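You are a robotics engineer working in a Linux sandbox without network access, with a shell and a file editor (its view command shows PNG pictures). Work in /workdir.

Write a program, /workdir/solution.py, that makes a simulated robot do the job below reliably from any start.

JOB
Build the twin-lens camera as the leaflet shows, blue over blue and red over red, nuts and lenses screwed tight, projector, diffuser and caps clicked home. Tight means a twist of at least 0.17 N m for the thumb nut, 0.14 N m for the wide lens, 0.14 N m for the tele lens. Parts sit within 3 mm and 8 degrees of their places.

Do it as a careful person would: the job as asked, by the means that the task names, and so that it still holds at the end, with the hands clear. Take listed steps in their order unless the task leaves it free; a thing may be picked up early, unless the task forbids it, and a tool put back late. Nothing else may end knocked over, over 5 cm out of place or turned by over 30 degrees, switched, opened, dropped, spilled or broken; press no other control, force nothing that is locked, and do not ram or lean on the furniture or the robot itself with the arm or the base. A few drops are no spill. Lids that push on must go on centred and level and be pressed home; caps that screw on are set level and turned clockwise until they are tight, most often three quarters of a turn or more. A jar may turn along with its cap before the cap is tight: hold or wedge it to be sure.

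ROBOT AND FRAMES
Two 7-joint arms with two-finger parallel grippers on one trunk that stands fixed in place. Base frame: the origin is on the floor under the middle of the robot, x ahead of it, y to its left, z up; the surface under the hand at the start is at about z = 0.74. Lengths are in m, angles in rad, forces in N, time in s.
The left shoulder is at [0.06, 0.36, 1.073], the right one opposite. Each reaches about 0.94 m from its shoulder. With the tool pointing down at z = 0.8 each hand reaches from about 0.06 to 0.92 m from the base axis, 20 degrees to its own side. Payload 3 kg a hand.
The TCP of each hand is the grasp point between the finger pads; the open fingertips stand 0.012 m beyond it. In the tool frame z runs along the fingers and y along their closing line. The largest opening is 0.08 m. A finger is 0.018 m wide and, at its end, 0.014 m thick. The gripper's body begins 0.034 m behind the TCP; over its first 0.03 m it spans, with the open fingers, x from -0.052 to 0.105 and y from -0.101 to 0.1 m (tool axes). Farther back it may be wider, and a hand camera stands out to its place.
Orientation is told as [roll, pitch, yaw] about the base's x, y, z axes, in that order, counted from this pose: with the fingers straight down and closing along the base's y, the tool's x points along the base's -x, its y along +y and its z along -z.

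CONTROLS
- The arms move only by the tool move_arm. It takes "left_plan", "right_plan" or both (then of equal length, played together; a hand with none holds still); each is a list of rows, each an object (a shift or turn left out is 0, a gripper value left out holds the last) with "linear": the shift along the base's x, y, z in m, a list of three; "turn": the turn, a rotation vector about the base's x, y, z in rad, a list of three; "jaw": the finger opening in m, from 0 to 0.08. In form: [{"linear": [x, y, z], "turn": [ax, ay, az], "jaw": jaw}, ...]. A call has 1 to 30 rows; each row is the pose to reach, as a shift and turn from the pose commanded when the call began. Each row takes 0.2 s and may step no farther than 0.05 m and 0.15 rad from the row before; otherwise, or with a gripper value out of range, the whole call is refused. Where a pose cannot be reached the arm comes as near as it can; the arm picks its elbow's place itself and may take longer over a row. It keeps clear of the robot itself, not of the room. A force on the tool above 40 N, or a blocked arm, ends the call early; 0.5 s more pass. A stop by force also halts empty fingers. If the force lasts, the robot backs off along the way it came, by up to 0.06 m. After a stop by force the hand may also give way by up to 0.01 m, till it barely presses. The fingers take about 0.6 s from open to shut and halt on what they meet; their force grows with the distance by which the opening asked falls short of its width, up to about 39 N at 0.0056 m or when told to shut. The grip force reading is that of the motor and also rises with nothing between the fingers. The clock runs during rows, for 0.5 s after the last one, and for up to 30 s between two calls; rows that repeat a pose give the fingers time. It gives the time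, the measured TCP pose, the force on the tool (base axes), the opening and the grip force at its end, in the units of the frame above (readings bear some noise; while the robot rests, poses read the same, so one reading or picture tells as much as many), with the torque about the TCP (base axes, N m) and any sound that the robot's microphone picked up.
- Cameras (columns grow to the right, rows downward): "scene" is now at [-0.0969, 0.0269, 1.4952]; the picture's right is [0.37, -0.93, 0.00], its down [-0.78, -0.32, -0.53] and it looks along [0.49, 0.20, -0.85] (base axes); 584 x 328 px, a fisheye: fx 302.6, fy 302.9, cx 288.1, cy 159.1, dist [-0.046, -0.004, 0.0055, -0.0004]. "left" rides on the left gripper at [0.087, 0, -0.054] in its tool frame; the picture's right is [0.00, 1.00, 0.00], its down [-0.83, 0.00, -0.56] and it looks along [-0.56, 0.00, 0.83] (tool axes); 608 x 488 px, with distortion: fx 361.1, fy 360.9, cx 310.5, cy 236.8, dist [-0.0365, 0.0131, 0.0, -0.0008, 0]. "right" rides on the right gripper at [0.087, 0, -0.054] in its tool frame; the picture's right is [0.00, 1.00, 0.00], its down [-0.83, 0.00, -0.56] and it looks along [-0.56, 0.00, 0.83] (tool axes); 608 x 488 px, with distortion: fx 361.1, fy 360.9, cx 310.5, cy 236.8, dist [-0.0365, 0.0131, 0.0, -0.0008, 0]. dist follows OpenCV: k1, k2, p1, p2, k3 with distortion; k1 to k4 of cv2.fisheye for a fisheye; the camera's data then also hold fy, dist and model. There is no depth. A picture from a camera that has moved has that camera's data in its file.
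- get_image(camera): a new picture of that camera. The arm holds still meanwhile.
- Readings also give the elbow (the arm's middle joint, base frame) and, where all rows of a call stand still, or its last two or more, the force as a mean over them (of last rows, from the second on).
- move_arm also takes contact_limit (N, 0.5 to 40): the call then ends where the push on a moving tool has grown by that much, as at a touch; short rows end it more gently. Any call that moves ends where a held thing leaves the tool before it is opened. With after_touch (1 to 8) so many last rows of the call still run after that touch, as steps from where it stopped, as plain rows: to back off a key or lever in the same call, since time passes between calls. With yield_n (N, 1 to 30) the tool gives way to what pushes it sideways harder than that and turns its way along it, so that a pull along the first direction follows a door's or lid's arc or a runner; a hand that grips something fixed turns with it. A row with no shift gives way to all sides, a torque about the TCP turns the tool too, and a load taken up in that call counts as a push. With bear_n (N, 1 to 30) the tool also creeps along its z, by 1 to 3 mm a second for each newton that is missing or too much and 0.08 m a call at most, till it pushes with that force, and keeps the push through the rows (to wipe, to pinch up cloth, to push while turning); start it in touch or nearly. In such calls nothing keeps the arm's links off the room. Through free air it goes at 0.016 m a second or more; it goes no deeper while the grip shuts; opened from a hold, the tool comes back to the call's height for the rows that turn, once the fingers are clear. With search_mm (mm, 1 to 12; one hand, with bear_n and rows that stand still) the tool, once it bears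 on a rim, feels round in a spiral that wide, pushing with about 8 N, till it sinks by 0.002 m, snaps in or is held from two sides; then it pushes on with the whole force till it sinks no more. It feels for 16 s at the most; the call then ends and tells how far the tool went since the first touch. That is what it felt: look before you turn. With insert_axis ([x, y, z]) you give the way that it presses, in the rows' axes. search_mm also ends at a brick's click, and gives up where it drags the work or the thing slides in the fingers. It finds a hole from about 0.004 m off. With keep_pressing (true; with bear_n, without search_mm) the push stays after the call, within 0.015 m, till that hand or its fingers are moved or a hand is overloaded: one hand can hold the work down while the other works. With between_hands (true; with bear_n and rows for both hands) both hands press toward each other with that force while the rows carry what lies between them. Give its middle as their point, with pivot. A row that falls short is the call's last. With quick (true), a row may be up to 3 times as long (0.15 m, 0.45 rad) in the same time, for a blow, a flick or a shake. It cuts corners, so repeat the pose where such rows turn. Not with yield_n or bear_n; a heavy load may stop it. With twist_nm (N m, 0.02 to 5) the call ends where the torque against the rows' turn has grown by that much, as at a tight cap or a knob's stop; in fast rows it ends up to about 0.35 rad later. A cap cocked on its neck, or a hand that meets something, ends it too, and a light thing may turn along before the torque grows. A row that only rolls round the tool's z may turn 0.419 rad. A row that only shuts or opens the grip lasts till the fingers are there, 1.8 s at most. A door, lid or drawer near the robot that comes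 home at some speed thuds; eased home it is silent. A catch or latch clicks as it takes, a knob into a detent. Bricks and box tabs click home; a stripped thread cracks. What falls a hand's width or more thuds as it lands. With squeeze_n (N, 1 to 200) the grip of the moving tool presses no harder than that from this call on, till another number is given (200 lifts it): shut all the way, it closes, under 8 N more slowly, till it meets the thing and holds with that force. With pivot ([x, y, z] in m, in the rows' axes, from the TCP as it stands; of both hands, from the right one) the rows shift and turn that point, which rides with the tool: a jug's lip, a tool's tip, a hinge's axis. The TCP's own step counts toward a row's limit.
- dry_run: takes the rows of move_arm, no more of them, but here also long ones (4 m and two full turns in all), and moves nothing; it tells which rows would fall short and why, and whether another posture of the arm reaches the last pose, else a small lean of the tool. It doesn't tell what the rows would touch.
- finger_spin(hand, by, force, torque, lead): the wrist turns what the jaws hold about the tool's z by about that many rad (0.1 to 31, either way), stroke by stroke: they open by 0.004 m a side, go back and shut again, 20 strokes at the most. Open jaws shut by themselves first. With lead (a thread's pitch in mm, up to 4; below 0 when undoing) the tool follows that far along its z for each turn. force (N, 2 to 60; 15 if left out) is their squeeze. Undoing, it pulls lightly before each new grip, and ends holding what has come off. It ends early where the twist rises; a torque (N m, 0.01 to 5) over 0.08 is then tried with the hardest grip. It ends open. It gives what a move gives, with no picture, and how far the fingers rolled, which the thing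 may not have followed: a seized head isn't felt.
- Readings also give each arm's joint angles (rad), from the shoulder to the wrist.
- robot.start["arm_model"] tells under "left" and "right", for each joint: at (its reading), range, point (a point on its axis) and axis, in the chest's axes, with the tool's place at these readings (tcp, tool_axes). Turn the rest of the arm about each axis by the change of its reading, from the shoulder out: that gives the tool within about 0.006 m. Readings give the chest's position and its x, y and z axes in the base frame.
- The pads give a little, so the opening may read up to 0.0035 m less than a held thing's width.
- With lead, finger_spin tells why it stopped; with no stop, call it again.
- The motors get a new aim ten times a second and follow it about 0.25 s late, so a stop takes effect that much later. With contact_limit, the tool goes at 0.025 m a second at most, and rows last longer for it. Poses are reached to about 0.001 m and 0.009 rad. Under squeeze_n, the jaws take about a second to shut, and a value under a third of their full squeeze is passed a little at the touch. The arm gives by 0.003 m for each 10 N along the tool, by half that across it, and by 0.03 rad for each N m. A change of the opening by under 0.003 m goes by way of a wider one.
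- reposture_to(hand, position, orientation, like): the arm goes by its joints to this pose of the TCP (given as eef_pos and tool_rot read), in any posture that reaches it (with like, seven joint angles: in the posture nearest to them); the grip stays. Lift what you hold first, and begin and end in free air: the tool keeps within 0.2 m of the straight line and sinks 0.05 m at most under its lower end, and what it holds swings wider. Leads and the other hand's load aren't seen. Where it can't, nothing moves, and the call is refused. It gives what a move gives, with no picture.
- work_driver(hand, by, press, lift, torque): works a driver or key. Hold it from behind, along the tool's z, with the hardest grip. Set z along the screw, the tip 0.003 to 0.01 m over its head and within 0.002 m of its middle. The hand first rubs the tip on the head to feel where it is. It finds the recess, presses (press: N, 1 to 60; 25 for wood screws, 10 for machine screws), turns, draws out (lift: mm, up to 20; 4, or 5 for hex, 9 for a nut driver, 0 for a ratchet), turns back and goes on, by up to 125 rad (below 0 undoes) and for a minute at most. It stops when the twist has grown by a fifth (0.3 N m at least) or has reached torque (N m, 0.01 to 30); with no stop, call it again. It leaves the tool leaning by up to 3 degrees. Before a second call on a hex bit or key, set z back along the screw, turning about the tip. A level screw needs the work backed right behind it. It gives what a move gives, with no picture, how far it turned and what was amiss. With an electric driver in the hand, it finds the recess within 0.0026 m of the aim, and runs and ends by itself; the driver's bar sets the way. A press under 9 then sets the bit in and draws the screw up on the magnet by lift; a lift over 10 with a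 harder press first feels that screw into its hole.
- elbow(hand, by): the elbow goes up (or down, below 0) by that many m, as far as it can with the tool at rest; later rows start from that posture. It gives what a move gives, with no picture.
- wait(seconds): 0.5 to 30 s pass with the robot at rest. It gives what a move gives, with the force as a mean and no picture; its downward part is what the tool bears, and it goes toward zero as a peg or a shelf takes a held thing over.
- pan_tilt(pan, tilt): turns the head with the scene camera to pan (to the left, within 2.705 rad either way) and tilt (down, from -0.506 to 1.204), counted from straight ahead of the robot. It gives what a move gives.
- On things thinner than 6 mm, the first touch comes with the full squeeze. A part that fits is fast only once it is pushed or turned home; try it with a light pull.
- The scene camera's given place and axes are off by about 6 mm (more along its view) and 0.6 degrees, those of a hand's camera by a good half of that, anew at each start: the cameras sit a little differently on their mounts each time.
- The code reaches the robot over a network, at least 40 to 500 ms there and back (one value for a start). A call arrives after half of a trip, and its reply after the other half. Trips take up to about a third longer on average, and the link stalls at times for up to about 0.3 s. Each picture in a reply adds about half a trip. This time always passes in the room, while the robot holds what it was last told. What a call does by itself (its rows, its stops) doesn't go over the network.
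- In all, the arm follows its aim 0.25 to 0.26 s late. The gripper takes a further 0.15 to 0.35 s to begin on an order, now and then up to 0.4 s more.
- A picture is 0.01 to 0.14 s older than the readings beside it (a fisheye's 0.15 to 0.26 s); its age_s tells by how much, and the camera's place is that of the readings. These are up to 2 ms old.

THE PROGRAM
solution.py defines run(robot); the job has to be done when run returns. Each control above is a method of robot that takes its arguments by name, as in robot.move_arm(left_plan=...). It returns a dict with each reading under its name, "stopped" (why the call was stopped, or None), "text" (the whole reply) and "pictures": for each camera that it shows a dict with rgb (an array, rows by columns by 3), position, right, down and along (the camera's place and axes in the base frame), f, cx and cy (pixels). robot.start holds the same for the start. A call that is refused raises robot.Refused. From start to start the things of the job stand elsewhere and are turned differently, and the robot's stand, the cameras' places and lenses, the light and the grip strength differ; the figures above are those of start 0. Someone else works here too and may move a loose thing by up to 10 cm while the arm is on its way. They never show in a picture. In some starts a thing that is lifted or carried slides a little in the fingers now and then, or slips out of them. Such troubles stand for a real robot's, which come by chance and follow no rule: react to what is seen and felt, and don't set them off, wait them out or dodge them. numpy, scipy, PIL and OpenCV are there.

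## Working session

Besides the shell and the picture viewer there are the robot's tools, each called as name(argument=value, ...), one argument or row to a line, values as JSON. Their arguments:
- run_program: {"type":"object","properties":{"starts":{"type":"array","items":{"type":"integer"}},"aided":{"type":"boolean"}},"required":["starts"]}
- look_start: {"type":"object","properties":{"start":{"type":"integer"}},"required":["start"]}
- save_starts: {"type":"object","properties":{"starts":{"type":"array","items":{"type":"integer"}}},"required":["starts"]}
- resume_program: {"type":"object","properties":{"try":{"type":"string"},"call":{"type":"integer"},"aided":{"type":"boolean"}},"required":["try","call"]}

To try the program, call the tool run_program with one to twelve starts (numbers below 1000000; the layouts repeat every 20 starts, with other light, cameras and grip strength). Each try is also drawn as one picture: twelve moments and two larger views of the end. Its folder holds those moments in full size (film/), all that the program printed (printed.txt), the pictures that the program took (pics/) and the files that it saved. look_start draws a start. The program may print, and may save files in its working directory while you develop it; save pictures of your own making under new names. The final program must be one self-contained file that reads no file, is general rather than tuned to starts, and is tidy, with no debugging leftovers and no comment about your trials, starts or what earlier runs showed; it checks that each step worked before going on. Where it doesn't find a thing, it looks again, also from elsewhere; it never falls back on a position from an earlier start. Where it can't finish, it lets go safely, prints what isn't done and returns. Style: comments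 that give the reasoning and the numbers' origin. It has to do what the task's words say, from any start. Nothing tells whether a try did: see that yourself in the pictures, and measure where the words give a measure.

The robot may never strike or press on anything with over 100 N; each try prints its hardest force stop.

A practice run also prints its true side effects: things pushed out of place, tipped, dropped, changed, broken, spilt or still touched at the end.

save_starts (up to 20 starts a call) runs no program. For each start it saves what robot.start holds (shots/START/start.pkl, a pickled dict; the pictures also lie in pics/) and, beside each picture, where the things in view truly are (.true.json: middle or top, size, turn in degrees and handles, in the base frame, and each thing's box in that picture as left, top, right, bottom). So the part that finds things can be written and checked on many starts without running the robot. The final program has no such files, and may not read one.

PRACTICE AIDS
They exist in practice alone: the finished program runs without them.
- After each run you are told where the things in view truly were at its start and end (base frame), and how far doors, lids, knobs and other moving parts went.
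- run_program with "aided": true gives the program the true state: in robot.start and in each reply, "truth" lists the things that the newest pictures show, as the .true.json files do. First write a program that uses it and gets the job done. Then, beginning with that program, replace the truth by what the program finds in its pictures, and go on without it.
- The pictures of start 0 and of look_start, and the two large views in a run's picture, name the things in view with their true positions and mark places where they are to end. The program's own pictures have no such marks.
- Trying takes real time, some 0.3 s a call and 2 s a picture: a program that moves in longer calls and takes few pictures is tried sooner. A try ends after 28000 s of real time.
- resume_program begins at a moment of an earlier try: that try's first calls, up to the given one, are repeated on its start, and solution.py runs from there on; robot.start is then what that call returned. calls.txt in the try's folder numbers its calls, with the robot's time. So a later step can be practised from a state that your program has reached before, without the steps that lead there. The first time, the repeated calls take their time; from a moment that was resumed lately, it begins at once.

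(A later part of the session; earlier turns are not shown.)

run_program(
  starts=[120,121,122,123,124,125,126,127,128,129],
  aided=true,
)

```text
start 120: the program ran to its end; ended at 1655 s after 1162 calls; force stops 0; side effects: none; picture: runs/021_start120/film.png
truly, at the start (base frame, m): camera base middle [0.451, 0.345, 0.771], turned -79.0 degrees; sensor board middle [0.389, 0.515, 0.747], turned 156.0 degrees; filter cell middle [0.673, 0.369, 0.747], turned 92.0 degrees; light baffle middle [0.473, 0.534, 0.751], turned -146.0 degrees; spacer middle [0.642, -0.172, 0.755], turned 45.0 degrees; sensor board middle [0.674, 0.262, 0.747], turned -57.0 degrees; light baffle middle [0.55, 0.546, 0.751], turned 112.0 degrees; spacer middle [0.499, 0.101, 0.755], turned 10.0 degrees; front plate middle [0.655, 0.513, 0.759], turned -88.0 degrees; thumb nut middle [0.548, 0.029, 0.747], turned -106.0 degrees; thumb nut middle [0.583, -0.062, 0.747], turned -129.0 degrees; dot projector middle [0.691, -0.233, 0.753], turned 89.0 degrees; diffuser middle [0.612, 0.235, 0.749], turned 86.0 degrees; wide lens middle [0.701, -0.045, 0.76], turned 91.0 degrees; lens cap middle [0.49, -0.211, 0.746], turned -66.0 degrees; tele lens middle [0.478, -0.009, 0.77], turned 12.0 degrees
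truly, at the end (base frame, m): camera base middle [0.441, 0.34, 0.771], turned -79.0 degrees; spacer middle [0.459, 0.244, 0.773], turned 123.0 degrees; sensor board middle [0.451, 0.291, 0.769], turned -79.0 degrees; front plate middle [0.441, 0.339, 0.793], turned -80.0 degrees; thumb nut middle [0.423, 0.436, 0.801], turned 85.0 degrees; thumb nut middle [0.459, 0.244, 0.801], turned 66.0 degrees; diffuser middle [0.441, 0.339, 0.798], turned 93.0 degrees; wide lens middle [0.432, 0.388, 0.814], turned -93.0 degrees; lens cap middle [0.432, 0.388, 0.831], turned -2.0 degrees; tele lens middle [0.45, 0.29, 0.824], turned -177.0 degrees; lens cap middle [0.45, 0.29, 0.851], turned -98.0 degrees; leaflet middle [0.841, 0.325, 0.873], turned -83.0 degrees; plate rest middle [0.655, 0.513, 0.747], turned -89.0 degrees
[1052 1496s]   stroke 21.1 True 0.01 [ -0.2  -0.7 104.8]
[1060 1509s]   stroke 25.0 False 0.12 [ -0.2  -0.4 104.3]
[1075 1527s]   tighten -0.013 0.213 [0.17, 0.15, 0.17, 0.22, 0.24] 
[1075 1527s]   stroke 25.2 False 0.23 [ -0.1  -0.  102.5]
[1079 1531s]   work [-0.8  0.9  0. ] -0.0097 0.67 0.91 T[-0.  -0.2  0.1]yaw1
[1079 1531s]   confirm tele [ 0.9 -1.3  0. ] 0.0 0.8 0.93 T[-0.2 -0.7  0.2] T[ 0.7 -2.   0.2]
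[1079 1531s] == blue cap -50
[1083 1542s]   pick blue cap [ 0.4 -1.9  0. ] 0.99 T[-0.9 -0.1  0.4]
[1086 1545s]   pick blue cap [-0.2  0.1  0. ] 0.99 T[-0.7 -0.2  0.4]
[1098 1558s]   held [-0.  -0.3 14.5] 0.0454 0.99 T[-0.8 -0.3  0.4]
[1099 1560s]   set down right blue cap [ 0.5 -0.2  0.8 -0.   0.   1.3]
[1107 1575s]   pick blue cap [-0.2 -0.5  0. ] 1.0 T[-0.1 -0.5  0.4]
[1110 1579s]   pick blue cap [-0.1 -0.2  0. ] 1.0 T[-0.1 -0.2  0.4]
[1119 1588s]   held [ 0.4  0.1 13.7] 0.0458 1.0 T[-0.6 -0.3  0.4]
[1125 1598s]   grip [-0. -0.  0.] [ 0.  -0.3 -0. ] 0.97 1.0 T[-0.1 -0.5  0.1] T[-0.  -0.5  0.2]
[1125 1598s]   work [ 0.6 -1.4  0. ] 0.0035 0.64 0.96 T[-0.6  1.2  0.1]yaw1
[1125 1598s]   host [ 0.6 -0.3  0. ] 0.0 0.84
[1126 1601s]   aim T[-0.1 -0.6  0.1] T[-0.6  1.2  0.1]yaw1
[1127 1602s]   touch 7.5  T[-0.2  0.   0.4]tilt1
[1128 1604s]   STOP stopped in row 2 (left hand): it sank and bears again, or is held from two sides; the commanded pose is now the measured one [432.6 388.3 837.9   0.1  -0.3 -40.2]
[1128 1604s]   search -0.0 heard: snap T[-0.4 -0.5  0.9]
[1132 1608s]   work [ 0.1 -0.1  0. ] 0.0009 0.73 0.94 T[-0.7  1.3  0.1]yaw0
[1132 1608s]   confirm blue cap [-0.6  0.4  0. ] 0.0 0.99 1.0 T[-0.5 -0.7  0.9] T[-1.1 -0.3  0.9]
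[1132 1608s] == red cap 50
[1136 1616s]   pick red cap [ 0.6 -1.1  0. ] 0.99 T[ 0.  -0.7  0.4]
[1139 1620s]   pick red cap [-0.1  0.4  0. ] 0.97 T[ 0.1 -1.1  0.4]
[1147 1628s]   held [-1.2  0.1 14.5] 0.0364 1.0 T[-0.3 -0.3  0.4]
[1152 1637s]   grip [ 0.2  0.  -0.3] [ 0.  -0.7  0. ] 0.93 0.99 T[-0.3  0.   0.7] T[-0.2 -0.2  0.5]
[1152 1637s]   work [-0.3  0.1  0. ] -0.0031 0.82 0.98 T[-0.4  1.3  0.1]yaw1
[1152 1637s]   host [0.  0.3 0. ] 0.0 0.88
[1154 1641s]   aim T[-0.5  0.1  0.6] T[-0.4  1.3  0.1]yaw1
[1155 1643s]   touch 0.8  T[-0.3  0.6  1.1]
[1157 1646s]   press 14 -1.4 heard: snap T[-0.3  0.4  1.3]
[1161 1651s]   work [ 0.1 -0.1  0. ] -0.0005 0.8 0.97 T[-0.5  1.4  0.1]yaw1
[1161 1651s]   confirm red cap [-0.7  1.   0. ] 0.0 0.94 0.99 T[-0.1 -0.5  0.9] T[-0.8  0.5  0.9]
The camera is built.
[1162 1655s] real time 2119 cpu 78

start 121: the program ran to its end; ended at 1367 s after 1024 calls; force stops 0; side effects: none; picture: runs/021_start121/film.png
truly, at the start (base frame, m): camera base middle [0.57, 0.047, 0.771], turned -92.0 degrees; sensor board middle [0.484, 0.361, 0.747], turned 110.0 degrees; filter cell middle [0.541, 0.241, 0.747], turned 115.0 degrees; light baffle middle [0.406, 0.118, 0.751], turned -29.0 degrees; spacer middle [0.701, 0.043, 0.755], turned -13.0 degrees; sensor board middle [0.443, 0.44, 0.747], turned -153.0 degrees; filter cell middle [0.651, 0.083, 0.747], turned -154.0 degrees; light baffle middle [0.487, 0.108, 0.751], turned -102.0 degrees; spacer middle [0.692, -0.133, 0.755], turned -95.0 degrees; front plate middle [0.696, 0.358, 0.759], turned -77.0 degrees; thumb nut middle [0.374, -0.148, 0.747], turned -164.0 degrees; thumb nut middle [0.627, -0.103, 0.747], turned -30.0 degrees; dot projector middle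 [0.445, 0.049, 0.753], turned 57.0 degrees; diffuser middle [0.464, -0.101, 0.749], turned -105.0 degrees; wide lens middle [0.601, -0.18, 0.76], turned 128.0 degrees; lens cap middle [0.685, -0.283, 0.746], turned -79.0 degrees
truly, at the end (base frame, m): camera base middle [0.558, 0.045, 0.771], turned -93.0 degrees; spacer middle [0.563, 0.142, 0.773], turned -51.0 degrees; light baffle middle [0.561, 0.095, 0.775], turned -174.0 degrees; spacer middle [0.553, -0.053, 0.773], turned -151.0 degrees; front plate middle [0.558, 0.044, 0.793], turned -93.0 degrees; thumb nut middle [0.374, -0.148, 0.747], turned -164.0 degrees; thumb nut middle [0.627, -0.103, 0.747], turned -30.0 degrees; dot projector middle [0.558, 0.045, 0.773], turned 19.0 degrees; diffuser middle [0.464, -0.101, 0.749], turned -105.0 degrees; wide lens middle [0.601, -0.18, 0.76], turned 128.0 degrees; lens cap middle [0.685, -0.283, 0.746], turned -79.0 degrees; tele lens middle [0.804, -0.207, 0.77], turned -106.0 degrees; lens cap middle [0.425, -0.023, 0.746], turned -69.0 degrees; plate rest middle [0.696, 0.358, 0.747], turned -77.0 degrees

[818 1103s] seek plate []
[821 1106s] seek plate []
[824 1109s] seek plate []
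[827 1112s] seek plate []
[829 1119s]   unwind right -0.39 -> -0.393 [ 0.  -0.1  0.4  0.   0.   0. ]
[832 1123s] seek plate []
[835 1126s] seek plate []
[838 1130s] seek plate []
[841 1133s] seek plate []
[844 1136s] seek plate []
[847 1139s] seek plate []
[850 1143s] seek plate []
[853 1146s] seek plate []
[856 1150s] seek plate []
[860 1156s] seek plate []
[863 1159s] seek plate []
[866 1162s] seek plate []
[869 1166s] seek plate []
[873 1170s] seek plate []
[876 1173s] seek plate []
[878 1178s]   unwind right -0.38 -> -0.379 [0.  0.  0.1 0.  0.  0. ]
[880 1183s]   unwind left 0.39 -> 0.068 [ 0.2  0.5 -0.3  0.   0.  -2. ]
[882 1184s] seek plate []
[885 1188s] seek plate []
[888 1191s] seek plate []
[891 1194s] seek plate []
[894 1198s] seek plate []
[897 1201s] seek plate []
[899 1206s]   unwind left -0.44 -> 0.079 [ 0.2 -0.4  0.   3.   3.   2. ]
[901 1207s] seek plate []
[904 1210s] seek plate []
[907 1213s] seek plate []
plate: no plate was found
[911 1221s]   unwind left 0.53 -> 0.098 [ 0.2  0.2  0.1 -1.   2.   1. ]
[913 1222s] seek plate []
[916 1227s] seek plate []
[919 1237s]   unwind left 0.39 -> 0.133 [-0.1 -0.4 -0.4  2.   0.   4. ]
[921 1238s] seek plate []
[925 1246s] seek plate []
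[928 1249s] seek plate []
[931 1253s] seek plate []
[934 1256s] seek plate []
[937 1260s] seek plate []
[940 1263s] seek plate []
[942 1269s]   unwind right -0.38 -> -0.377 [ 1.1  0.6  0.2  0.   0.  -2. ]
[945 1274s] seek plate []
[948 1276s] seek plate []
[951 1280s] seek plate []
[954 1284s] seek plate []
[957 1287s] seek plate []
[960 1291s] seek plate []
[963 1294s] seek plate []
[967 1298s] seek plate []
[970 1301s] seek plate []
[974 1308s] seek plate []
[977 1311s] seek plate []
[980 1314s] seek plate []
[983 1318s] seek plate []
[986 1321s] seek plate []
[989 1324s] seek plate []
[991 1330s]   unwind right -0.41 -> -0.07 [-0.4  0.5  0.2  0.   0.   0. ]
[993 1334s]   unwind left 0.42 -> 0.089 [-0.2  0.2 -0.5 -4.  -2.  -5. ]
[995 1335s] seek plate []
[998 1338s] seek plate []
[1001 1341s] seek plate []
[1004 1344s] seek plate []
[1007 1347s] seek plate []
[1010 1350s] seek plate []
[1012 1354s]   unwind left -0.44 -> 0.089 [0.4 0.1 0.5 0.  0.  0. ]
[1014 1356s] seek plate []
[1017 1358s] seek plate []
[1021 1362s] seek plate []
plate: no plate was found
Stopped: no plate was found. Not done: plate, nut, nut, diffuser, wide, tele, blue cap, red cap.
[1024 1367s] real time 1214 cpu 82

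start 122: the program ran to its end; ended at 1942 s after 1396 calls; force stops 0; side effects: none; picture: runs/021_start122/film.png
truly, at the start (base frame, m): camera base middle [0.484, 0.246, 0.771], turned -105.0 degrees; sensor board middle [0.443, 0.43, 0.747], turned 73.0 degrees; filter cell middle [0.599, 0.23, 0.747], turned 171.0 degrees; light baffle middle [0.336, 0.528, 0.751], turned 57.0 degrees; sensor board middle [0.412, 0.071, 0.747], turned 9.0 degrees; filter cell middle [0.467, 0.547, 0.747], turned 57.0 degrees; light baffle middle [0.506, 0.63, 0.751], turned -47.0 degrees; spacer middle [0.654, 0.106, 0.755], turned 145.0 degrees; front plate middle [0.614, 0.527, 0.759], turned -71.0 degrees; thumb nut middle [0.655, 0.215, 0.747], turned -151.0 degrees; thumb nut middle [0.498, 0.053, 0.747], turned 60.0 degrees; dot projector middle [0.385, -0.051, 0.753], turned -178.0 degrees; diffuser middle [0.664, -0.052, 0.749], turned 13.0 degrees; wide lens middle [0.498, -0.111, 0.76], turned 101.0 degrees; lens cap middle [0.322, -0.098, 0.746], turned 119.0 degrees; tele lens middle [0.349, 0.065, 0.77], turned -7.0 degrees
truly, at the end (base frame, m): camera base middle [0.483, 0.244, 0.771], turned -105.0 degrees; sensor board middle [0.496, 0.292, 0.769], turned 75.0 degrees; light baffle middle [0.496, 0.292, 0.775], turned -10.0 degrees; spacer middle [0.457, 0.15, 0.773], turned 23.0 degrees; sensor board middle [0.47, 0.195, 0.769], turned 75.0 degrees; light baffle middle [0.47, 0.195, 0.775], turned -116.0 degrees; spacer middle [0.509, 0.338, 0.773], turned 77.0 degrees; front plate middle [0.482, 0.244, 0.793], turned -106.0 degrees; thumb nut middle [0.509, 0.339, 0.801], turned -70.0 degrees; thumb nut middle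 [0.457, 0.15, 0.801], turned -174.0 degrees; diffuser middle [0.482, 0.244, 0.798], turned 110.0 degrees; wide lens middle [0.496, 0.293, 0.814], turned -80.0 degrees; lens cap middle [0.322, -0.098, 0.746], turned 119.0 degrees; tele lens middle [0.314, -0.012, 0.756], turned -25.0 degrees; lens cap middle [0.672, -0.137, 0.746], turned 92.0 degrees; plate rest middle [0.614, 0.527, 0.747], turned -71.0 degrees
62 1616s] seek tele []
[1164 1621s]   unwind left -0.44 -> 0.07 [ 0.3  0.1 -0.5  0.  -2.   0. ]
[1166 1622s] seek tele []
[1169 1625s] seek tele []
[1172 1629s] seek tele []
tele: no tele was found
[1176 1636s]   unwind left 0.4 -> 0.052 [-0.2  0.3 -0.3 -3.  -1.  -1. ]
[1178 1638s] seek tele []
[1181 1643s] seek tele []
[1185 1652s] seek tele []
[1189 1661s] seek tele []
[1192 1664s] seek tele []
[1195 1667s] seek tele []
[1198 1671s] seek tele []
[1201 1675s] seek tele []
[1204 1678s] seek tele []
[1208 1687s] seek tele []
[1211 1691s] seek tele []
[1214 1694s] seek tele []
[1217 1699s] seek tele []
[1220 1703s] seek tele []
[1223 1706s] seek tele []
[1226 1711s] seek tele []
[1229 1714s] seek tele []
[1232 1718s] seek tele []
[1236 1726s] seek tele []
[1239 1728s] seek tele []
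[1242 1732s] seek tele []
[1245 1736s] seek tele []
[1248 1740s] seek tele []
[1252 1745s] seek tele []
[1255 1752s]   unwind left 0.39 -> 0.052 [ 0.1  0.6 -0.3  0.   0.   0. ]
[1257 1753s] seek tele []
[1260 1756s] seek tele []
[1263 1759s] seek tele []
[1266 1764s] seek tele []
[1269 1768s] seek tele []
[1272 1771s] seek tele []
[1274 1776s]   unwind left -0.44 -> 0.082 [ 0.   0.2 -0.3  2.   2.   2. ]
[1276 1777s] seek tele []
[1279 1780s] seek tele []
[1282 1783s] seek tele []
tele: no tele was found
[1286 1791s]   unwind left 0.42 -> 0.031 [-0.4 -0.2 -0.2 -1.  -2.  -1. ]
[1288 1792s] seek tele []
[1291 1798s] seek tele []
[1295 1807s] seek tele []
[1299 1816s] seek tele []
[1302 1819s] seek tele []
[1305 1821s] seek tele []
[1308 1825s] seek tele []
[1311 1829s] seek tele []
[1314 1832s] seek tele []
[1318 1841s] seek tele []
[1321 1844s] seek tele []
[1325 1848s] seek tele []
[1328 1853s] seek tele []
[1331 1857s] seek tele []
[1334 1860s] seek tele []
[1337 1864s] seek tele []
[1341 1868s] seek tele []
[1344 1871s] seek tele []
[1348 1878s] seek tele []
[1351 1881s] seek tele []
[1354 1884s] seek tele []
[1357 1889s] seek tele []
[1360 1893s] seek tele []
[1363 1896s] seek tele []
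[1366 1904s]   unwind left 0.39 -> 0.061 [-0.3 -0.3  0.7 -3.  -2.  -6. ]
[1368 1905s] seek tele []
[1371 1908s] seek tele []
[1374 1911s] seek tele []
[1377 1915s] seek tele []
[1380 1919s] seek tele []
[1383 1923s] seek tele []
[1385 1928s]   unwind left -0.45 -> 0.084 [-0.1  0.4  0.3  4.   2.  -0. ]
[1387 1929s] seek tele []
[1390 1932s] seek tele []
[1393 1936s] seek tele []
tele: no tele was found
Stopped: no tele was found. Not done: tele, blue cap, red cap.
[1396 1942s] real time 1853 cpu 137

start 123: the program ran to its end; ended at 1522 s after 973 calls; force stops 0; side effects: none; picture: runs/021_start123/film.png
truly, at the start (base frame, m): camera base middle [0.595, 0.089, 0.771], turned -86.0 degrees; sensor board middle [0.444, 0.315, 0.747], turned -51.0 degrees; filter cell middle [0.545, 0.325, 0.747], turned -168.0 degrees; light baffle middle [0.445, 0.127, 0.751], turned 73.0 degrees; spacer middle [0.497, 0.048, 0.755], turned -146.0 degrees; sensor board middle [0.495, -0.018, 0.747], turned -79.0 degrees; filter cell middle [0.504, 0.336, 0.747], turned -69.0 degrees; light baffle middle [0.551, 0.395, 0.751], turned -67.0 degrees; spacer middle [0.754, -0.149, 0.755], turned -162.0 degrees; front plate middle [0.656, 0.335, 0.759], turned -84.0 degrees; thumb nut middle [0.515, -0.335, 0.747], turned -165.0 degrees; thumb nut middle [0.642, -0.066, 0.747], turned 121.0 degrees; dot projector middle [0.581, -0.377, 0.753], turned -16.0 degrees; diffuser middle [0.653, -0.121, 0.749], turned 164.0 degrees; wide lens middle [0.802, -0.315, 0.76], turned 61.0 degrees; lens cap middle [0.523, -0.158, 0.746], turned 171.0 degrees
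truly, at the end (base frame, m): camera base middle [0.594, 0.089, 0.771], turned -85.0 degrees; filter cell middle [0.591, 0.138, 0.778], turned 169.0 degrees; light baffle middle [0.59, 0.137, 0.775], turned 81.0 degrees; sensor board middle [0.59, 0.138, 0.769], turned -85.0 degrees; filter cell middle [0.599, 0.039, 0.778], turned -62.0 degrees; light baffle middle [0.598, 0.038, 0.775], turned -94.0 degrees; spacer middle [0.602, -0.009, 0.773], turned -162.0 degrees; front plate middle [0.594, 0.089, 0.793], turned -85.0 degrees; thumb nut middle [0.469, 0.082, 0.747], turned -28.0 degrees; thumb nut middle [0.586, 0.186, 0.801], turned -99.0 degrees; dot projector middle [0.594, 0.089, 0.773], turned 72.0 degrees; diffuser middle [0.653, -0.121, 0.749], turned 164.0 degrees; wide lens middle [0.802, -0.315, 0.76], turned 61.0 degrees; lens cap middle [0.523, -0.158, 0.746], turned 171.0 degrees; tele lens middle [0.401, -0.194, 0.77], turned 162.0 degrees; lens cap middle [0.393, 0.193, 0.746], turned -18.0 degrees
work [ 0.1 -0.4  0. ] 0.0026 0.65 0.0 T[-0.2  0.8 -0.4]yaw0
[889 1358s]   work [ 0.  -0.1  0. ] 0.0006 0.86 0.94 T[-0.1  0.5 -0.4]yaw0
[894 1368s]   grip [ 0.3 -0.  -0.2] [0.  0.2 0. ] 0.96 0.99 T[ 0.2  0.2 -0.6] T[ 0.3  0.5 -0.8]
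[894 1368s]   work [-0.2 -0.3  0. ] 0.0028 0.67 0.0 T[ 0.2  0.8 -0.4]yaw0
[897 1375s]   work [ 0.1 -0.1  0. ] 0.0 0.86 0.95 T[-0.2  0.6 -0.4]yaw0
[902 1384s]   grip [ 0.4 -0.  -0.2] [-0.   0.3  0. ] 0.96 0.99 T[ 0.3 -0.3  0.2] T[ 0.4  0.  -0. ]
[902 1384s]   work [-0.3 -0.4  0. ] 0.0028 0.65 0.0 T[ 0.   1.  -0.4]yaw0
[905 1392s]   work [-0.2  0.3  0. ] -0.0001 0.85 0.94 T[-0.1  0.3 -0.4]yaw0
nut: the nut could not be lined up
[906 1395s]   set down left nut [ 0.7  0.1  0.8 -0.  -0.  -2.6]
[908 1400s]   unwind left 0.42 -> 0.14 [-0.7  0.8  0.   2.   2.   2. ]
[916 1410s]   pick nut [0.2 0.2 0. ] 0.99 T[-0.6 -0.3 -0.2]
[919 1413s]   pick nut [-0.1 -0.2  0. ] 0.97 T[-0.5 -0.1 -0.2]
[924 1418s]   held [-0.4  0.  18.5] 0.0235 0.98 T[ 0.7  0.1 -0.2]
[928 1430s]   unwind left -0.5 -> -0.162 [ 0.3  0.1  0.   0.   2.  -1. ]
[932 1433s]   grip [ 0.4 -0.  -0.2] [-0.   0.2  0. ] 0.96 0.99 T[-0.8  0.  -0.6] T[-0.6  0.3 -0.9]
[932 1433s]   work [ 0.2 -0.5  0. ] 0.003 0.65 0.0 T[-0.3  0.8 -0.4]yaw0
[935 1440s]   work [-0.1 -0.2  0. ] -0.0002 0.85 0.95 T[ 0.   0.5 -0.4]yaw1
[940 1450s]   grip [ 0.3 -0.  -0.2] [0.  0.2 0. ] 0.98 0.99 T[-0.7  0.3  0.1] T[-0.6  0.6 -0.1]
[940 1450s]   work [ 0.1 -0.3  0. ] 0.0032 0.67 0.0 T[-0.1  0.9 -0.4]yaw0
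[943 1457s]   work [ 0.2 -0.   0. ] -0.0001 0.88 0.95 T[-0.2  0.5 -0.4]yaw1
[948 1466s]   grip [ 0.3 -0.  -0.2] [ 0.   0.2 -0. ] 0.96 1.0 T[-0.3 -0.4 -0.3] T[-0.2 -0.1 -0.5]
[948 1466s]   work [-0.4 -0.5  0. ] 0.0037 0.66 0.0 T[ 0.2  1.  -0.4]yaw0
[951 1474s]   work [-0. -0.  0.] 0.0004 0.85 0.94 T[-0.2  0.6 -0.4]yaw0
[956 1483s]   grip [ 0.3  0.  -0.2] [0.  0.2 0. ] 0.96 1.0 T[ 0.2  0.4 -0.2] T[ 0.4  0.6 -0.4]
[956 1483s]   work [-0.2 -0.2  0. ] 0.0029 0.62 0.0 T[ 0.   0.8 -0.4]yaw0
[959 1490s]   work [-0.1  0.   0. ] 0.0 0.86 0.92 T[-0.1  0.5 -0.4]yaw0
[964 1500s]   grip [ 0.3 -0.  -0.2] [0.  0.3 0. ] 0.92 1.0 T[0.1 0.1 0.3] T[0.3 0.4 0.1]
[964 1500s]   work [ 0.1 -0.4  0. ] 0.0032 0.66 0.0 T[-0.2  0.9 -0.4]yaw0
[967 1507s]   work [0.2 0.1 0. ] -0.0 0.86 0.95 T[-0.2  0.4 -0.4]yaw0
nut: the nut could not be lined up
Stopped: the nut could not be lined up. Not done: nut, diffuser, wide, tele, blue cap, red cap.
[968 1510s]   set down left nut [ 0.5  0.1  0.8  0.   0.  -0.5]
[973 1522s] real time 1644 cpu 131

start 124: the program ran to its end; ended at 1300 s after 958 calls; force stops 0; side effects: none; picture: runs/021_start124/film.png
truly, at the start (base frame, m): camera base middle [0.545, 0.241, 0.771], turned -88.0 degrees; sensor board middle [0.378, 0.169, 0.747], turned 50.0 degrees; filter cell middle [0.692, 0.387, 0.747], turned -10.0 degrees; light baffle middle [0.401, 0.467, 0.751], turned 80.0 degrees; spacer middle [0.685, 0.119, 0.755], turned 92.0 degrees; sensor board middle [0.473, 0.673, 0.747], turned 81.0 degrees; filter cell middle [0.685, 0.251, 0.747], turned -127.0 degrees; light baffle middle [0.406, 0.347, 0.751], turned 36.0 degrees; spacer middle [0.531, -0.076, 0.755], turned 63.0 degrees; front plate middle [0.579, 0.528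, 0.759], turned -101.0 degrees; thumb nut middle [0.577, 0.092, 0.747], turned 111.0 degrees; thumb nut middle [0.399, -0.068, 0.747], turned 46.0 degrees; dot projector middle [0.476, 0.12, 0.753], turned 3.0 degrees; diffuser middle [0.576, -0.212, 0.749], turned 8.0 degrees; wide lens middle [0.614, -0.287, 0.76], turned -166.0 degrees; lens cap middle [0.458, -0.019, 0.746], turned 0.0 degrees
truly, at the end (base frame, m): camera base middle [0.542, 0.238, 0.771], turned -89.0 degrees; spacer middle [0.543, 0.139, 0.773], turned 85.0 degrees; front plate middle [0.542, 0.239, 0.793], turned -90.0 degrees; thumb nut middle [0.543, 0.14, 0.801], turned 157.0 degrees; diffuser middle [0.542, 0.239, 0.798], turned 36.0 degrees; wide lens middle [0.541, 0.289, 0.814], turned 27.0 degrees; lens cap middle [0.541, 0.289, 0.831], turned 37.0 degrees; tele lens middle [0.542, 0.189, 0.824], turned 175.0 degrees; lens cap middle [0.542, 0.189, 0.851], turned -115.0 degrees; plate rest middle [0.579, 0.528, 0.747], turned -101.0 degrees; leaflet middle [0.871, 0.298, 0.873], turned -84.0 degrees
s]   touch -0.7  T[ 0.3 -0.3  0. ]
[820 1116s]   stroke 5.1 True -0.04 [ -1.3   0.6 106. ]
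[828 1129s]   stroke 10.3 True -0.03 [ -0.1  -0.4 106.3]
[836 1142s]   stroke 15.5 True 0.03 [ -0.1  -0.1 104.7]
[841 1153s]   stroke 20.7 True 0.0 [ -0.1  -0.5 104.4]
[849 1165s]   stroke 25.0 False -0.01 [ -1.1  -1.  104.4]
[863 1180s]   tighten 0.01 0.227 [0.22, 0.19, 0.18, 0.31] 
[863 1180s]   stroke 25.2 False 0.32 [ -0.4  -0.8 103.3]
[867 1183s]   work [-0.3 -0.7  0. ] -0.0093 0.78 0.86 T[0.6 0.4 0.6]yaw1
[867 1183s]   confirm tele [0.5 0.3 0. ] 0.0 0.88 0.93 T[-0.4 -0.2  0.6] T[0.1 0.1 0.6]
[867 1183s] == blue cap -50
[869 1192s]   unwind left 0.37 -> 0.108 [ 0.6  0.1  0.5  0.  -2.   5. ]
[872 1194s]   pick blue cap [0.3 0.6 0. ] 1.0 T[-0.3  0.4  0.9]
[875 1196s]   pick blue cap [-0.2 -0.3  0. ] 1.0 T[-0.   0.7  0.9]
[884 1205s]   held [ 0.4 -0.1 14.6] 0.0457 1.0 T[0.1 0.9 0.9]
[890 1212s]   grip [ 0.1 -0.  -0.1] [ 0.  -0.4  0. ] 0.98 1.0 T[-0.3 -0.2  0.6] T[-0.2 -0.4  0.5]
[890 1212s]   work [ 0.2 -0.2  0. ] 0.0018 0.68 0.98 T[0.4 0.7 0.6]yaw0
[890 1212s]   host [ 0.3 -1.   0. ] 0.0 0.71
[894 1217s]   aim T[0.2 0.6 0.8] T[0.4 0.7 0.6]yaw0
[895 1220s]   touch 1.1  T[0.2 0.4 1.3]
[897 1223s]   press 14 -0.1 heard: snap T[-0.6  0.5  0.5]
[901 1227s]   work [0.2 0.1 0. ] -0.0007 0.72 0.94 T[0.2 0.6 0.6]yaw0
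[901 1227s]   confirm blue cap [-0.5  0.5  0. ] 0.0 0.98 1.0 T[-0.5  0.3  1.4] T[-1.   0.9  1.4]
[901 1227s] == red cap 50
[905 1235s]   pick red cap [-2.3 -0.9  0. ] 0.98 T[ 0.3 -0.1  0.9]
[908 1237s]   pick red cap [-0.2  0.2  0. ] 0.97 T[ 0.6 -0.3  0.9]
[917 1245s]   held [ 2.8  2.2 17.6] 0.0366 0.89 T[ 1.5 -3.1  0.9]
[918 1246s]   set down right red cap [ 0.7 -0.   0.8 -0.  -0.3  1.3]
[926 1262s]   pick red cap [-0.7 -2.3  0. ] 0.99 T[0.3 0.3 0.9]
[929 1264s]   pick red cap [-0.1 -0.   0. ] 1.0 T[0.4 0.3 0.9]
[941 1275s]   held [ 0.1 -0.1 15.4] 0.0365 1.0 T[-0.5 -0.3  0.9]
[947 1282s]   grip [ 0.6  0.  -0.4] [ 0.  -0.4 -0. ] 1.0 0.98 T[-0.3 -0.2  1. ] T[-0.1 -0.8  0.6]
[947 1282s]   work [-0.2 -0.1  0. ] -0.0013 0.78 0.97 T[0.4 0.7 0.6]yaw1
[947 1282s]   host [ 0.1 -1.   0. ] 0.0 0.84
[950 1286s]   aim T[-0.1 -0.   1.4] T[0.4 0.7 0.6]yaw1
[951 1288s]   touch 0.8  T[ 0.3 -0.1  1.6]
[953 1292s]   press 14 -0.3 heard: snap T[-0.5  0.7  0.7]
[957 1296s]   work [-0.2  0.1  0. ] -0.0009 0.87 0.97 T[0.6 0.7 0.6]yaw1
[957 1296s]   confirm red cap [-0.5  1.   0. ] 0.0 0.99 0.99 T[0.  0.  1.4] T[-0.5  1.1  1.4]
The camera is built.
[958 1300s] real time 1459 cpu 76

start 125: the program ran to its end; ended at 1902 s after 1475 calls; force stops 0; side effects: none; picture: runs/021_start125/film.png
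truly, at the start (base frame, m): camera base middle [0.533, 0.24, 0.771], turned -172.0 degrees; sensor board middle [0.628, 0.372, 0.747], turned -64.0 degrees; filter cell middle [0.453, 0.48, 0.747], turned 35.0 degrees; light baffle middle [0.447, 0.381, 0.751], turned -33.0 degrees; spacer middle [0.573, 0.043, 0.755], turned -165.0 degrees; sensor board middle [0.592, 0.12, 0.747], turned -105.0 degrees; filter cell middle [0.512, 0.631, 0.747], turned -33.0 degrees; light baffle middle [0.54, 0.565, 0.751], turned -65.0 degrees; spacer middle [0.618, -0.173, 0.755], turned 72.0 degrees; front plate middle [0.64, 0.535, 0.759], turned -73.0 degrees; dot projector middle [0.631, 0.042, 0.753], turned -142.0 degrees; wide lens middle [0.553, 0.37, 0.76], turned -84.0 degrees; lens cap middle [0.689, 0.034, 0.746], turned 6.0 degrees; tele lens middle [0.747, 0.206, 0.77], turned -122.0 degrees; lens cap middle [0.467, 0.138, 0.746], turned -14.0 degrees; plate rest middle [0.64, 0.535, 0.747], turned -73.0 degrees
truly, at the end (base frame, m): camera base middle [0.517, 0.239, 0.771], turned -176.0 degrees; sensor board middle [0.467, 0.236, 0.769], turned 4.0 degrees; light baffle middle [0.568, 0.243, 0.775], turned 26.0 degrees; spacer middle [0.614, 0.245, 0.773], turned -95.0 degrees; sensor board middle [0.567, 0.243, 0.769], turned -176.0 degrees; light baffle middle [0.467, 0.235, 0.775], turned -35.0 degrees; spacer middle [0.419, 0.234, 0.773], turned 141.0 degrees; front plate middle [0.517, 0.239, 0.793], turned -177.0 degrees; thumb nut middle [0.615, 0.245, 0.801], turned 138.0 degrees; thumb nut middle [0.419, 0.233, 0.801], turned 95.0 degrees; dot projector middle [0.517, 0.239, 0.773], turned -121.0 degrees; diffuser middle [0.517, 0.239, 0.798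], turned 25.0 degrees; wide lens middle [0.567, 0.242, 0.814], turned 33.0 degrees; lens cap middle [0.689, 0.034, 0.746], turned 6.0 degrees; tele lens middle [0.748, 0.239, 0.756], turned -47.0 degrees; lens cap middle [0.467, 0.138, 0.746], turned -14.0 degrees
3 [ 0.1 -0.3  0.2 -2.   2.   0. ]
[1246 1602s] seek tele []
[1249 1605s] seek tele []
[1252 1608s] seek tele []
tele: no tele was found
[1256 1617s]   unwind left 0.41 -> -0.01 [ 0.  -0.2  0.3 -4.  -2.  -2. ]
[1258 1618s] seek tele []
[1261 1624s] seek tele []
[1265 1633s] seek tele []
[1269 1641s] seek tele []
[1272 1644s] seek tele []
[1275 1647s] seek tele []
[1278 1650s] seek tele []
[1281 1653s] seek tele []
[1284 1656s] seek tele []
[1288 1664s] seek tele []
[1291 1668s] seek tele []
[1294 1671s] seek tele []
[1297 1676s] seek tele []
[1300 1679s] seek tele []
[1303 1683s] seek tele []
[1306 1687s] seek tele []
[1309 1690s] seek tele []
[1312 1693s] seek tele []
[1316 1701s] seek tele []
[1319 1704s] seek tele []
[1322 1706s] seek tele []
[1325 1710s] seek tele []
[1328 1713s] seek tele []
[1331 1716s] seek tele []
[1334 1722s]   unwind left 0.4 -> 0.084 [ 0.2  0.3  0.4 -3.   0.  -3. ]
[1336 1723s] seek tele []
[1339 1726s] seek tele []
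[1342 1729s] seek tele []
[1345 1733s] seek tele []
[1348 1736s] seek tele []
[1351 1739s] seek tele []
[1353 1744s]   unwind left -0.44 -> 0.091 [ 0.5 -0.7  0.1 -2.   0.  -2. ]
[1355 1745s] seek tele []
[1358 1748s] seek tele []
[1361 1751s] seek tele []
tele: no tele was found
[1365 1760s]   unwind left 0.41 -> 0.08 [-0.2  0.3 -0.2 -4.  -2.  -1. ]
[1367 1761s] seek tele []
[1370 1767s] seek tele []
[1374 1776s] seek tele []
[1378 1784s] seek tele []
[1381 1787s] seek tele []
[1384 1790s] seek tele []
[1387 1794s] seek tele []
[1390 1798s] seek tele []
[1393 1801s] seek tele []
[1397 1810s] seek tele []
[1400 1812s] seek tele []
[1403 1815s] seek tele []
[1406 1819s] seek tele []
[1409 1823s] seek tele []
[1412 1826s] seek tele []
[1415 1830s] seek tele []
[1418 1833s] seek tele []
[1421 1836s] seek tele []
[1425 1843s] seek tele []
[1428 1846s] seek tele []
[1431 1849s] seek tele []
[1434 1852s] seek tele []
[1437 1856s] seek tele []
[1440 1859s] seek tele []
[1442 1863s]   unwind right -0.39 -> -0.386 [ 0.2  0.2  0.4 -5.   1.  -5. ]
[1444 1868s]   unwind left 0.5 -> 0.086 [0.6 0.4 0.3 5.  0.  3. ]
[1446 1869s] seek tele []
[1449 1872s] seek tele []
[1452 1875s] seek tele []
[1455 1879s] seek tele []
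[1458 1882s] seek tele []
[1461 1886s] seek tele []
[1463 1889s]   unwind left -0.44 -> 0.075 [0.4 0.1 0.2 2.  2.  2. ]
[1466 1891s] seek tele []
[1469 1894s] seek tele []
[1472 1897s] seek tele []
tele: no tele was found
Stopped: no tele was found. Not done: tele, blue cap, red cap.
[1475 1902s] real time 2099 cpu 111

start 126: the program ran to its end; ended at 1681 s after 1092 calls; force stops 0; side effects: none; picture: runs/021_start126/film.png
truly, at the start (base frame, m): camera base middle [0.602, 0.13, 0.771], turned -95.0 degrees; sensor board middle [0.435, 0.285, 0.747], turned -72.0 degrees; filter cell middle [0.489, 0.502, 0.747], turned 70.0 degrees; light baffle middle [0.367, 0.285, 0.751], turned 87.0 degrees; spacer middle [0.476, -0.141, 0.755], turned 133.0 degrees; sensor board middle [0.721, 0.071, 0.747], turned -14.0 degrees; filter cell middle [0.526, 0.237, 0.747], turned 99.0 degrees; light baffle middle [0.5, 0.318, 0.751], turned 44.0 degrees; spacer middle [0.482, 0.116, 0.755], turned 91.0 degrees; front plate middle [0.579, 0.409, 0.759], turned -87.0 degrees; thumb nut middle [0.408, 0.006, 0.747], turned 159.0 degrees; thumb nut middle [0.593, -0.081, 0.747], turned 155.0 degrees; dot projector middle [0.401, 0.177, 0.753], turned -2.0 degrees; diffuser middle [0.392, -0.212, 0.749], turned -82.0 degrees; wide lens middle [0.734, -0.222, 0.76], turned 150.0 degrees; lens cap middle [0.581, -0.175, 0.746], turned -57.0 degrees
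truly, at the end (base frame, m): camera base middle [0.59, 0.13, 0.771], turned -98.0 degrees; spacer middle [0.576, 0.033, 0.773], turned 156.0 degrees; front plate middle [0.59, 0.131, 0.793], turned -98.0 degrees; thumb nut middle [0.576, 0.033, 0.801], turned 139.0 degrees; diffuser middle [0.59, 0.131, 0.798], turned -71.0 degrees; wide lens middle [0.598, 0.18, 0.814], turned -12.0 degrees; lens cap middle [0.598, 0.18, 0.831], turned -30.0 degrees; tele lens middle [0.583, 0.081, 0.824], turned -45.0 degrees; lens cap middle [0.583, 0.081, 0.851], turned -61.0 degrees; plate rest middle [0.579, 0.409, 0.747], turned -87.0 degrees
25.0 False -0.01 [ -0.8  -1.1 104.5]
[1008 1553s]   tighten 0.023 0.217 [0.13, 0.15, 0.17, 0.18, 0.16, 0.21, 0.29] 
[1008 1553s]   stroke 25.3 False 0.31 [ -1.1   0.1 103.9]
[1012 1557s]   work [-1.1 -0.2  0. ] -0.0131 0.86 0.93 T[-0.4 -0.4 -0.1]yaw0
[1012 1557s]   confirm tele [0.3 0.3 0. ] 0.0 0.75 0.92 T[-0.2 -0.6 -0.1] T[ 0.1 -0.3 -0.1]
[1012 1557s] == blue cap -50
[1014 1566s]   unwind left 0.38 -> 0.031 [ 0.4  0.5  0.3 -4.   3.  -3. ]
[1017 1568s]   pick blue cap [ 0.2 -0.7  0. ] 1.0 T[-0.1 -0.5  0.2]
[1020 1570s]   pick blue cap [ 0.2 -0.2  0. ] 1.0 T[-0.3 -0.3  0.2]
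[1028 1579s]   held [ 0.1  0.1 14.9] 0.0456 1.0 T[-0.1 -0.4  0.2]
[1034 1588s]   grip [-0.2 -0.   0.1] [ 0.  -0.3 -0. ] 0.93 0.99 T[-0.6  0.4  0.5] T[-0.7  0.5  0.6]
[1034 1588s]   work [ 0.  -0.2  0. ] 0.0009 0.77 0.97 T[-0.4 -0.2 -0.1]yaw0
[1034 1588s]   host [ 0.2 -0.8  0. ] 0.0 0.8
[1036 1591s]   aim T[0.3 0.5 0.5] T[-0.4 -0.2 -0.1]yaw0
[1037 1594s]   touch 1.4  T[ 0.  -0.3  0.3]
[1039 1597s]   press 14 0.3 heard: snap T[ 0.3 -0.   0.4]
[1043 1602s]   work [-0. -0.  0.] -0.0005 0.78 0.99 T[-0.4 -0.2 -0.1]yaw0
[1043 1602s]   confirm blue cap [-0.3  0.4  0. ] 0.0 0.96 1.0 T[ 0.3 -0.1  0.7] T[0.1 0.3 0.7]
[1043 1602s] == red cap 50
[1047 1612s]   pick red cap [-0.4  0.7  0. ] 0.97 T[-0.1  0.4  0.2]
[1050 1615s]   pick red cap [-0.  0.  0.] 0.97 T[-0.1  0.4  0.2]
[1057 1624s]   held [-0.4  0.  14.4] 0.0365 0.98 T[-0.3 -0.1  0.2]
[1058 1626s]   set down right red cap [ 0.6 -0.1  0.8  0.   0.   1.2]
[1066 1642s]   pick red cap [-0.1 -0.2  0. ] 0.99 T[-0.4 -0.5  0.2]
[1069 1644s]   pick red cap [ 0.1 -0.   0. ] 0.99 T[-0.5 -0.5  0.2]
[1075 1653s]   held [-0.2  0.1 14.5] 0.0364 0.98 T[ 0.1 -0.3  0.2]
[1081 1661s]   grip [-0.  0.  0.] [-0.  -0.4 -0. ] 0.98 0.98 T[-0.4  0.1  0.2] T[-0.4  0.1  0.2]
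[1081 1661s]   work [-0.2  0.   0. ] -0.0012 0.86 0.98 T[-0.2 -0.2 -0.1]yaw0
[1081 1661s]   host [ 0.2 -0.9  0. ] 0.0 0.94
[1085 1666s]   aim T[-0.1 -0.3  0.3] T[-0.2 -0.2 -0.1]yaw0
[1086 1668s]   touch 7.8  T[ 0.4  0.1 -0.1]tilt2
[1087 1672s]   STOP stopped in row 2 (left hand): it sank and bears again, or is held from two sides; the commanded pose is now the measured one [583.   81.  858.7   0.3   0.2 -78.6]
[1087 1672s]   search -0.3 heard: snap T[-0.1  0.2  1. ]tilt1
[1091 1676s]   work [-0.1 -0.   0. ] -0.0008 0.93 0.97 T[-0.1 -0.1 -0.1]yaw1
[1091 1676s]   confirm red cap [-0.2  1.   0. ] 0.0 0.99 0.99 T[ 0.2 -0.4  0.7] T[-0.   0.6  0.7]
The camera is built.
[1092 1681s] real time 1875 cpu 148

start 127: the program ran to its end; ended at 1517 s after 1220 calls; force stops 0; side effects: none; picture: runs/021_start127/film.png
truly, at the start (base frame, m): camera base middle [0.562, 0.229, 0.771], turned 1.0 degrees; sensor board middle [0.403, 0.056, 0.747], turned -107.0 degrees; light baffle middle [0.461, 0.353, 0.751], turned 10.0 degrees; spacer middle [0.501, -0.092, 0.755], turned 146.0 degrees; sensor board middle [0.612, 0.111, 0.747], turned -55.0 degrees; filter cell middle [0.425, 0.431, 0.747], turned 160.0 degrees; light baffle middle [0.384, 0.36, 0.751], turned -130.0 degrees; spacer middle [0.536, 0.423, 0.755], turned -26.0 degrees; front plate middle [0.619, 0.467, 0.759], turned -85.0 degrees; thumb nut middle [0.512, 0.102, 0.747], turned -104.0 degrees; thumb nut middle [0.325, -0.162, 0.747], turned 128.0 degrees; dot projector middle [0.653, -0.196, 0.753], turned 65.0 degrees; diffuser middle [0.336, 0.002, 0.749], turned 178.0 degrees; wide lens middle [0.424, -0.076, 0.76], turned -161.0 degrees; lens cap middle [0.389, 0.18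, 0.746], turned 138.0 degrees; tele lens middle [0.424, -0.217, 0.77], turned -46.0 degrees
truly, at the end (base frame, m): camera base middle [0.559, 0.229, 0.771], turned -1.0 degrees; sensor board middle [0.609, 0.228, 0.769], turned 179.0 degrees; light baffle middle [0.509, 0.229, 0.775], turned 67.0 degrees; spacer middle [0.657, 0.228, 0.773], turned -116.0 degrees; sensor board middle [0.509, 0.229, 0.769], turned -1.0 degrees; light baffle middle [0.608, 0.228, 0.775], turned -76.0 degrees; front plate middle [0.558, 0.229, 0.793], turned -1.0 degrees; thumb nut middle [0.461, 0.231, 0.801], turned -112.0 degrees; thumb nut middle [0.657, 0.228, 0.801], turned -125.0 degrees; dot projector middle [0.559, 0.229, 0.773], turned 136.0 degrees; diffuser middle [0.558, 0.229, 0.798], turned -173.0 degrees; wide lens middle [0.508, 0.231, 0.814], turned 17.0 degrees; lens cap middle [0.508, 0.23, 0.831], turned 97.0 degrees; tele lens middle [0.608, 0.228, 0.824], turned 140.0 degrees; lens cap middle [0.608, 0.228, 0.851], turned 60.0 degrees; leaflet middle [0.801, 0.303, 0.873], turned -90.0 degrees
T[-0.4 -1.6  0.3]
[1101 1359s]   work [-0.2  0.2  0. ] 0.0008 0.63 0.63 T[-0.2  0.1  0.3]yaw0
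[1101 1359s]   host [ 0.1 -0.   0. ] 0.002 0.7
[1105 1363s]   aim T[-0.1 -1.4  0.3] T[-0.2  0.1  0.3]yaw0
[1106 1364s]   touch -1.1  T[-0.5 -0.8  0.2]
[1107 1369s]   stroke 5.2 True -0.02 [ -0.6  -0.6 104.5]
[1115 1381s]   stroke 10.5 True -0.03 [ -2.1  -0.  106.1]
[1120 1392s]   stroke 15.8 True 0.0 [ -1.1  -0.2 104.4]
[1125 1404s]   stroke 21.1 True -0.03 [ -1.2  -0.1 104.7]
[1132 1415s]   stroke 24.9 False -0.01 [ -0.4   0.4 102.7]
[1146 1429s]   tighten 0.01 0.28 [0.23, 0.17, 0.14, 0.53] 
[1146 1429s]   stroke 25.1 False 0.54 [ -0.3   0.1 103.4]
[1150 1433s]   work [0.  1.3 0. ] -0.0119 0.75 0.0 T[-0.2 -0.2  0.3]yaw0
[1153 1440s]   work [0.  0.8 0. ] -0.011 0.79 0.85 T[-0.2  0.3  0.3]yaw0
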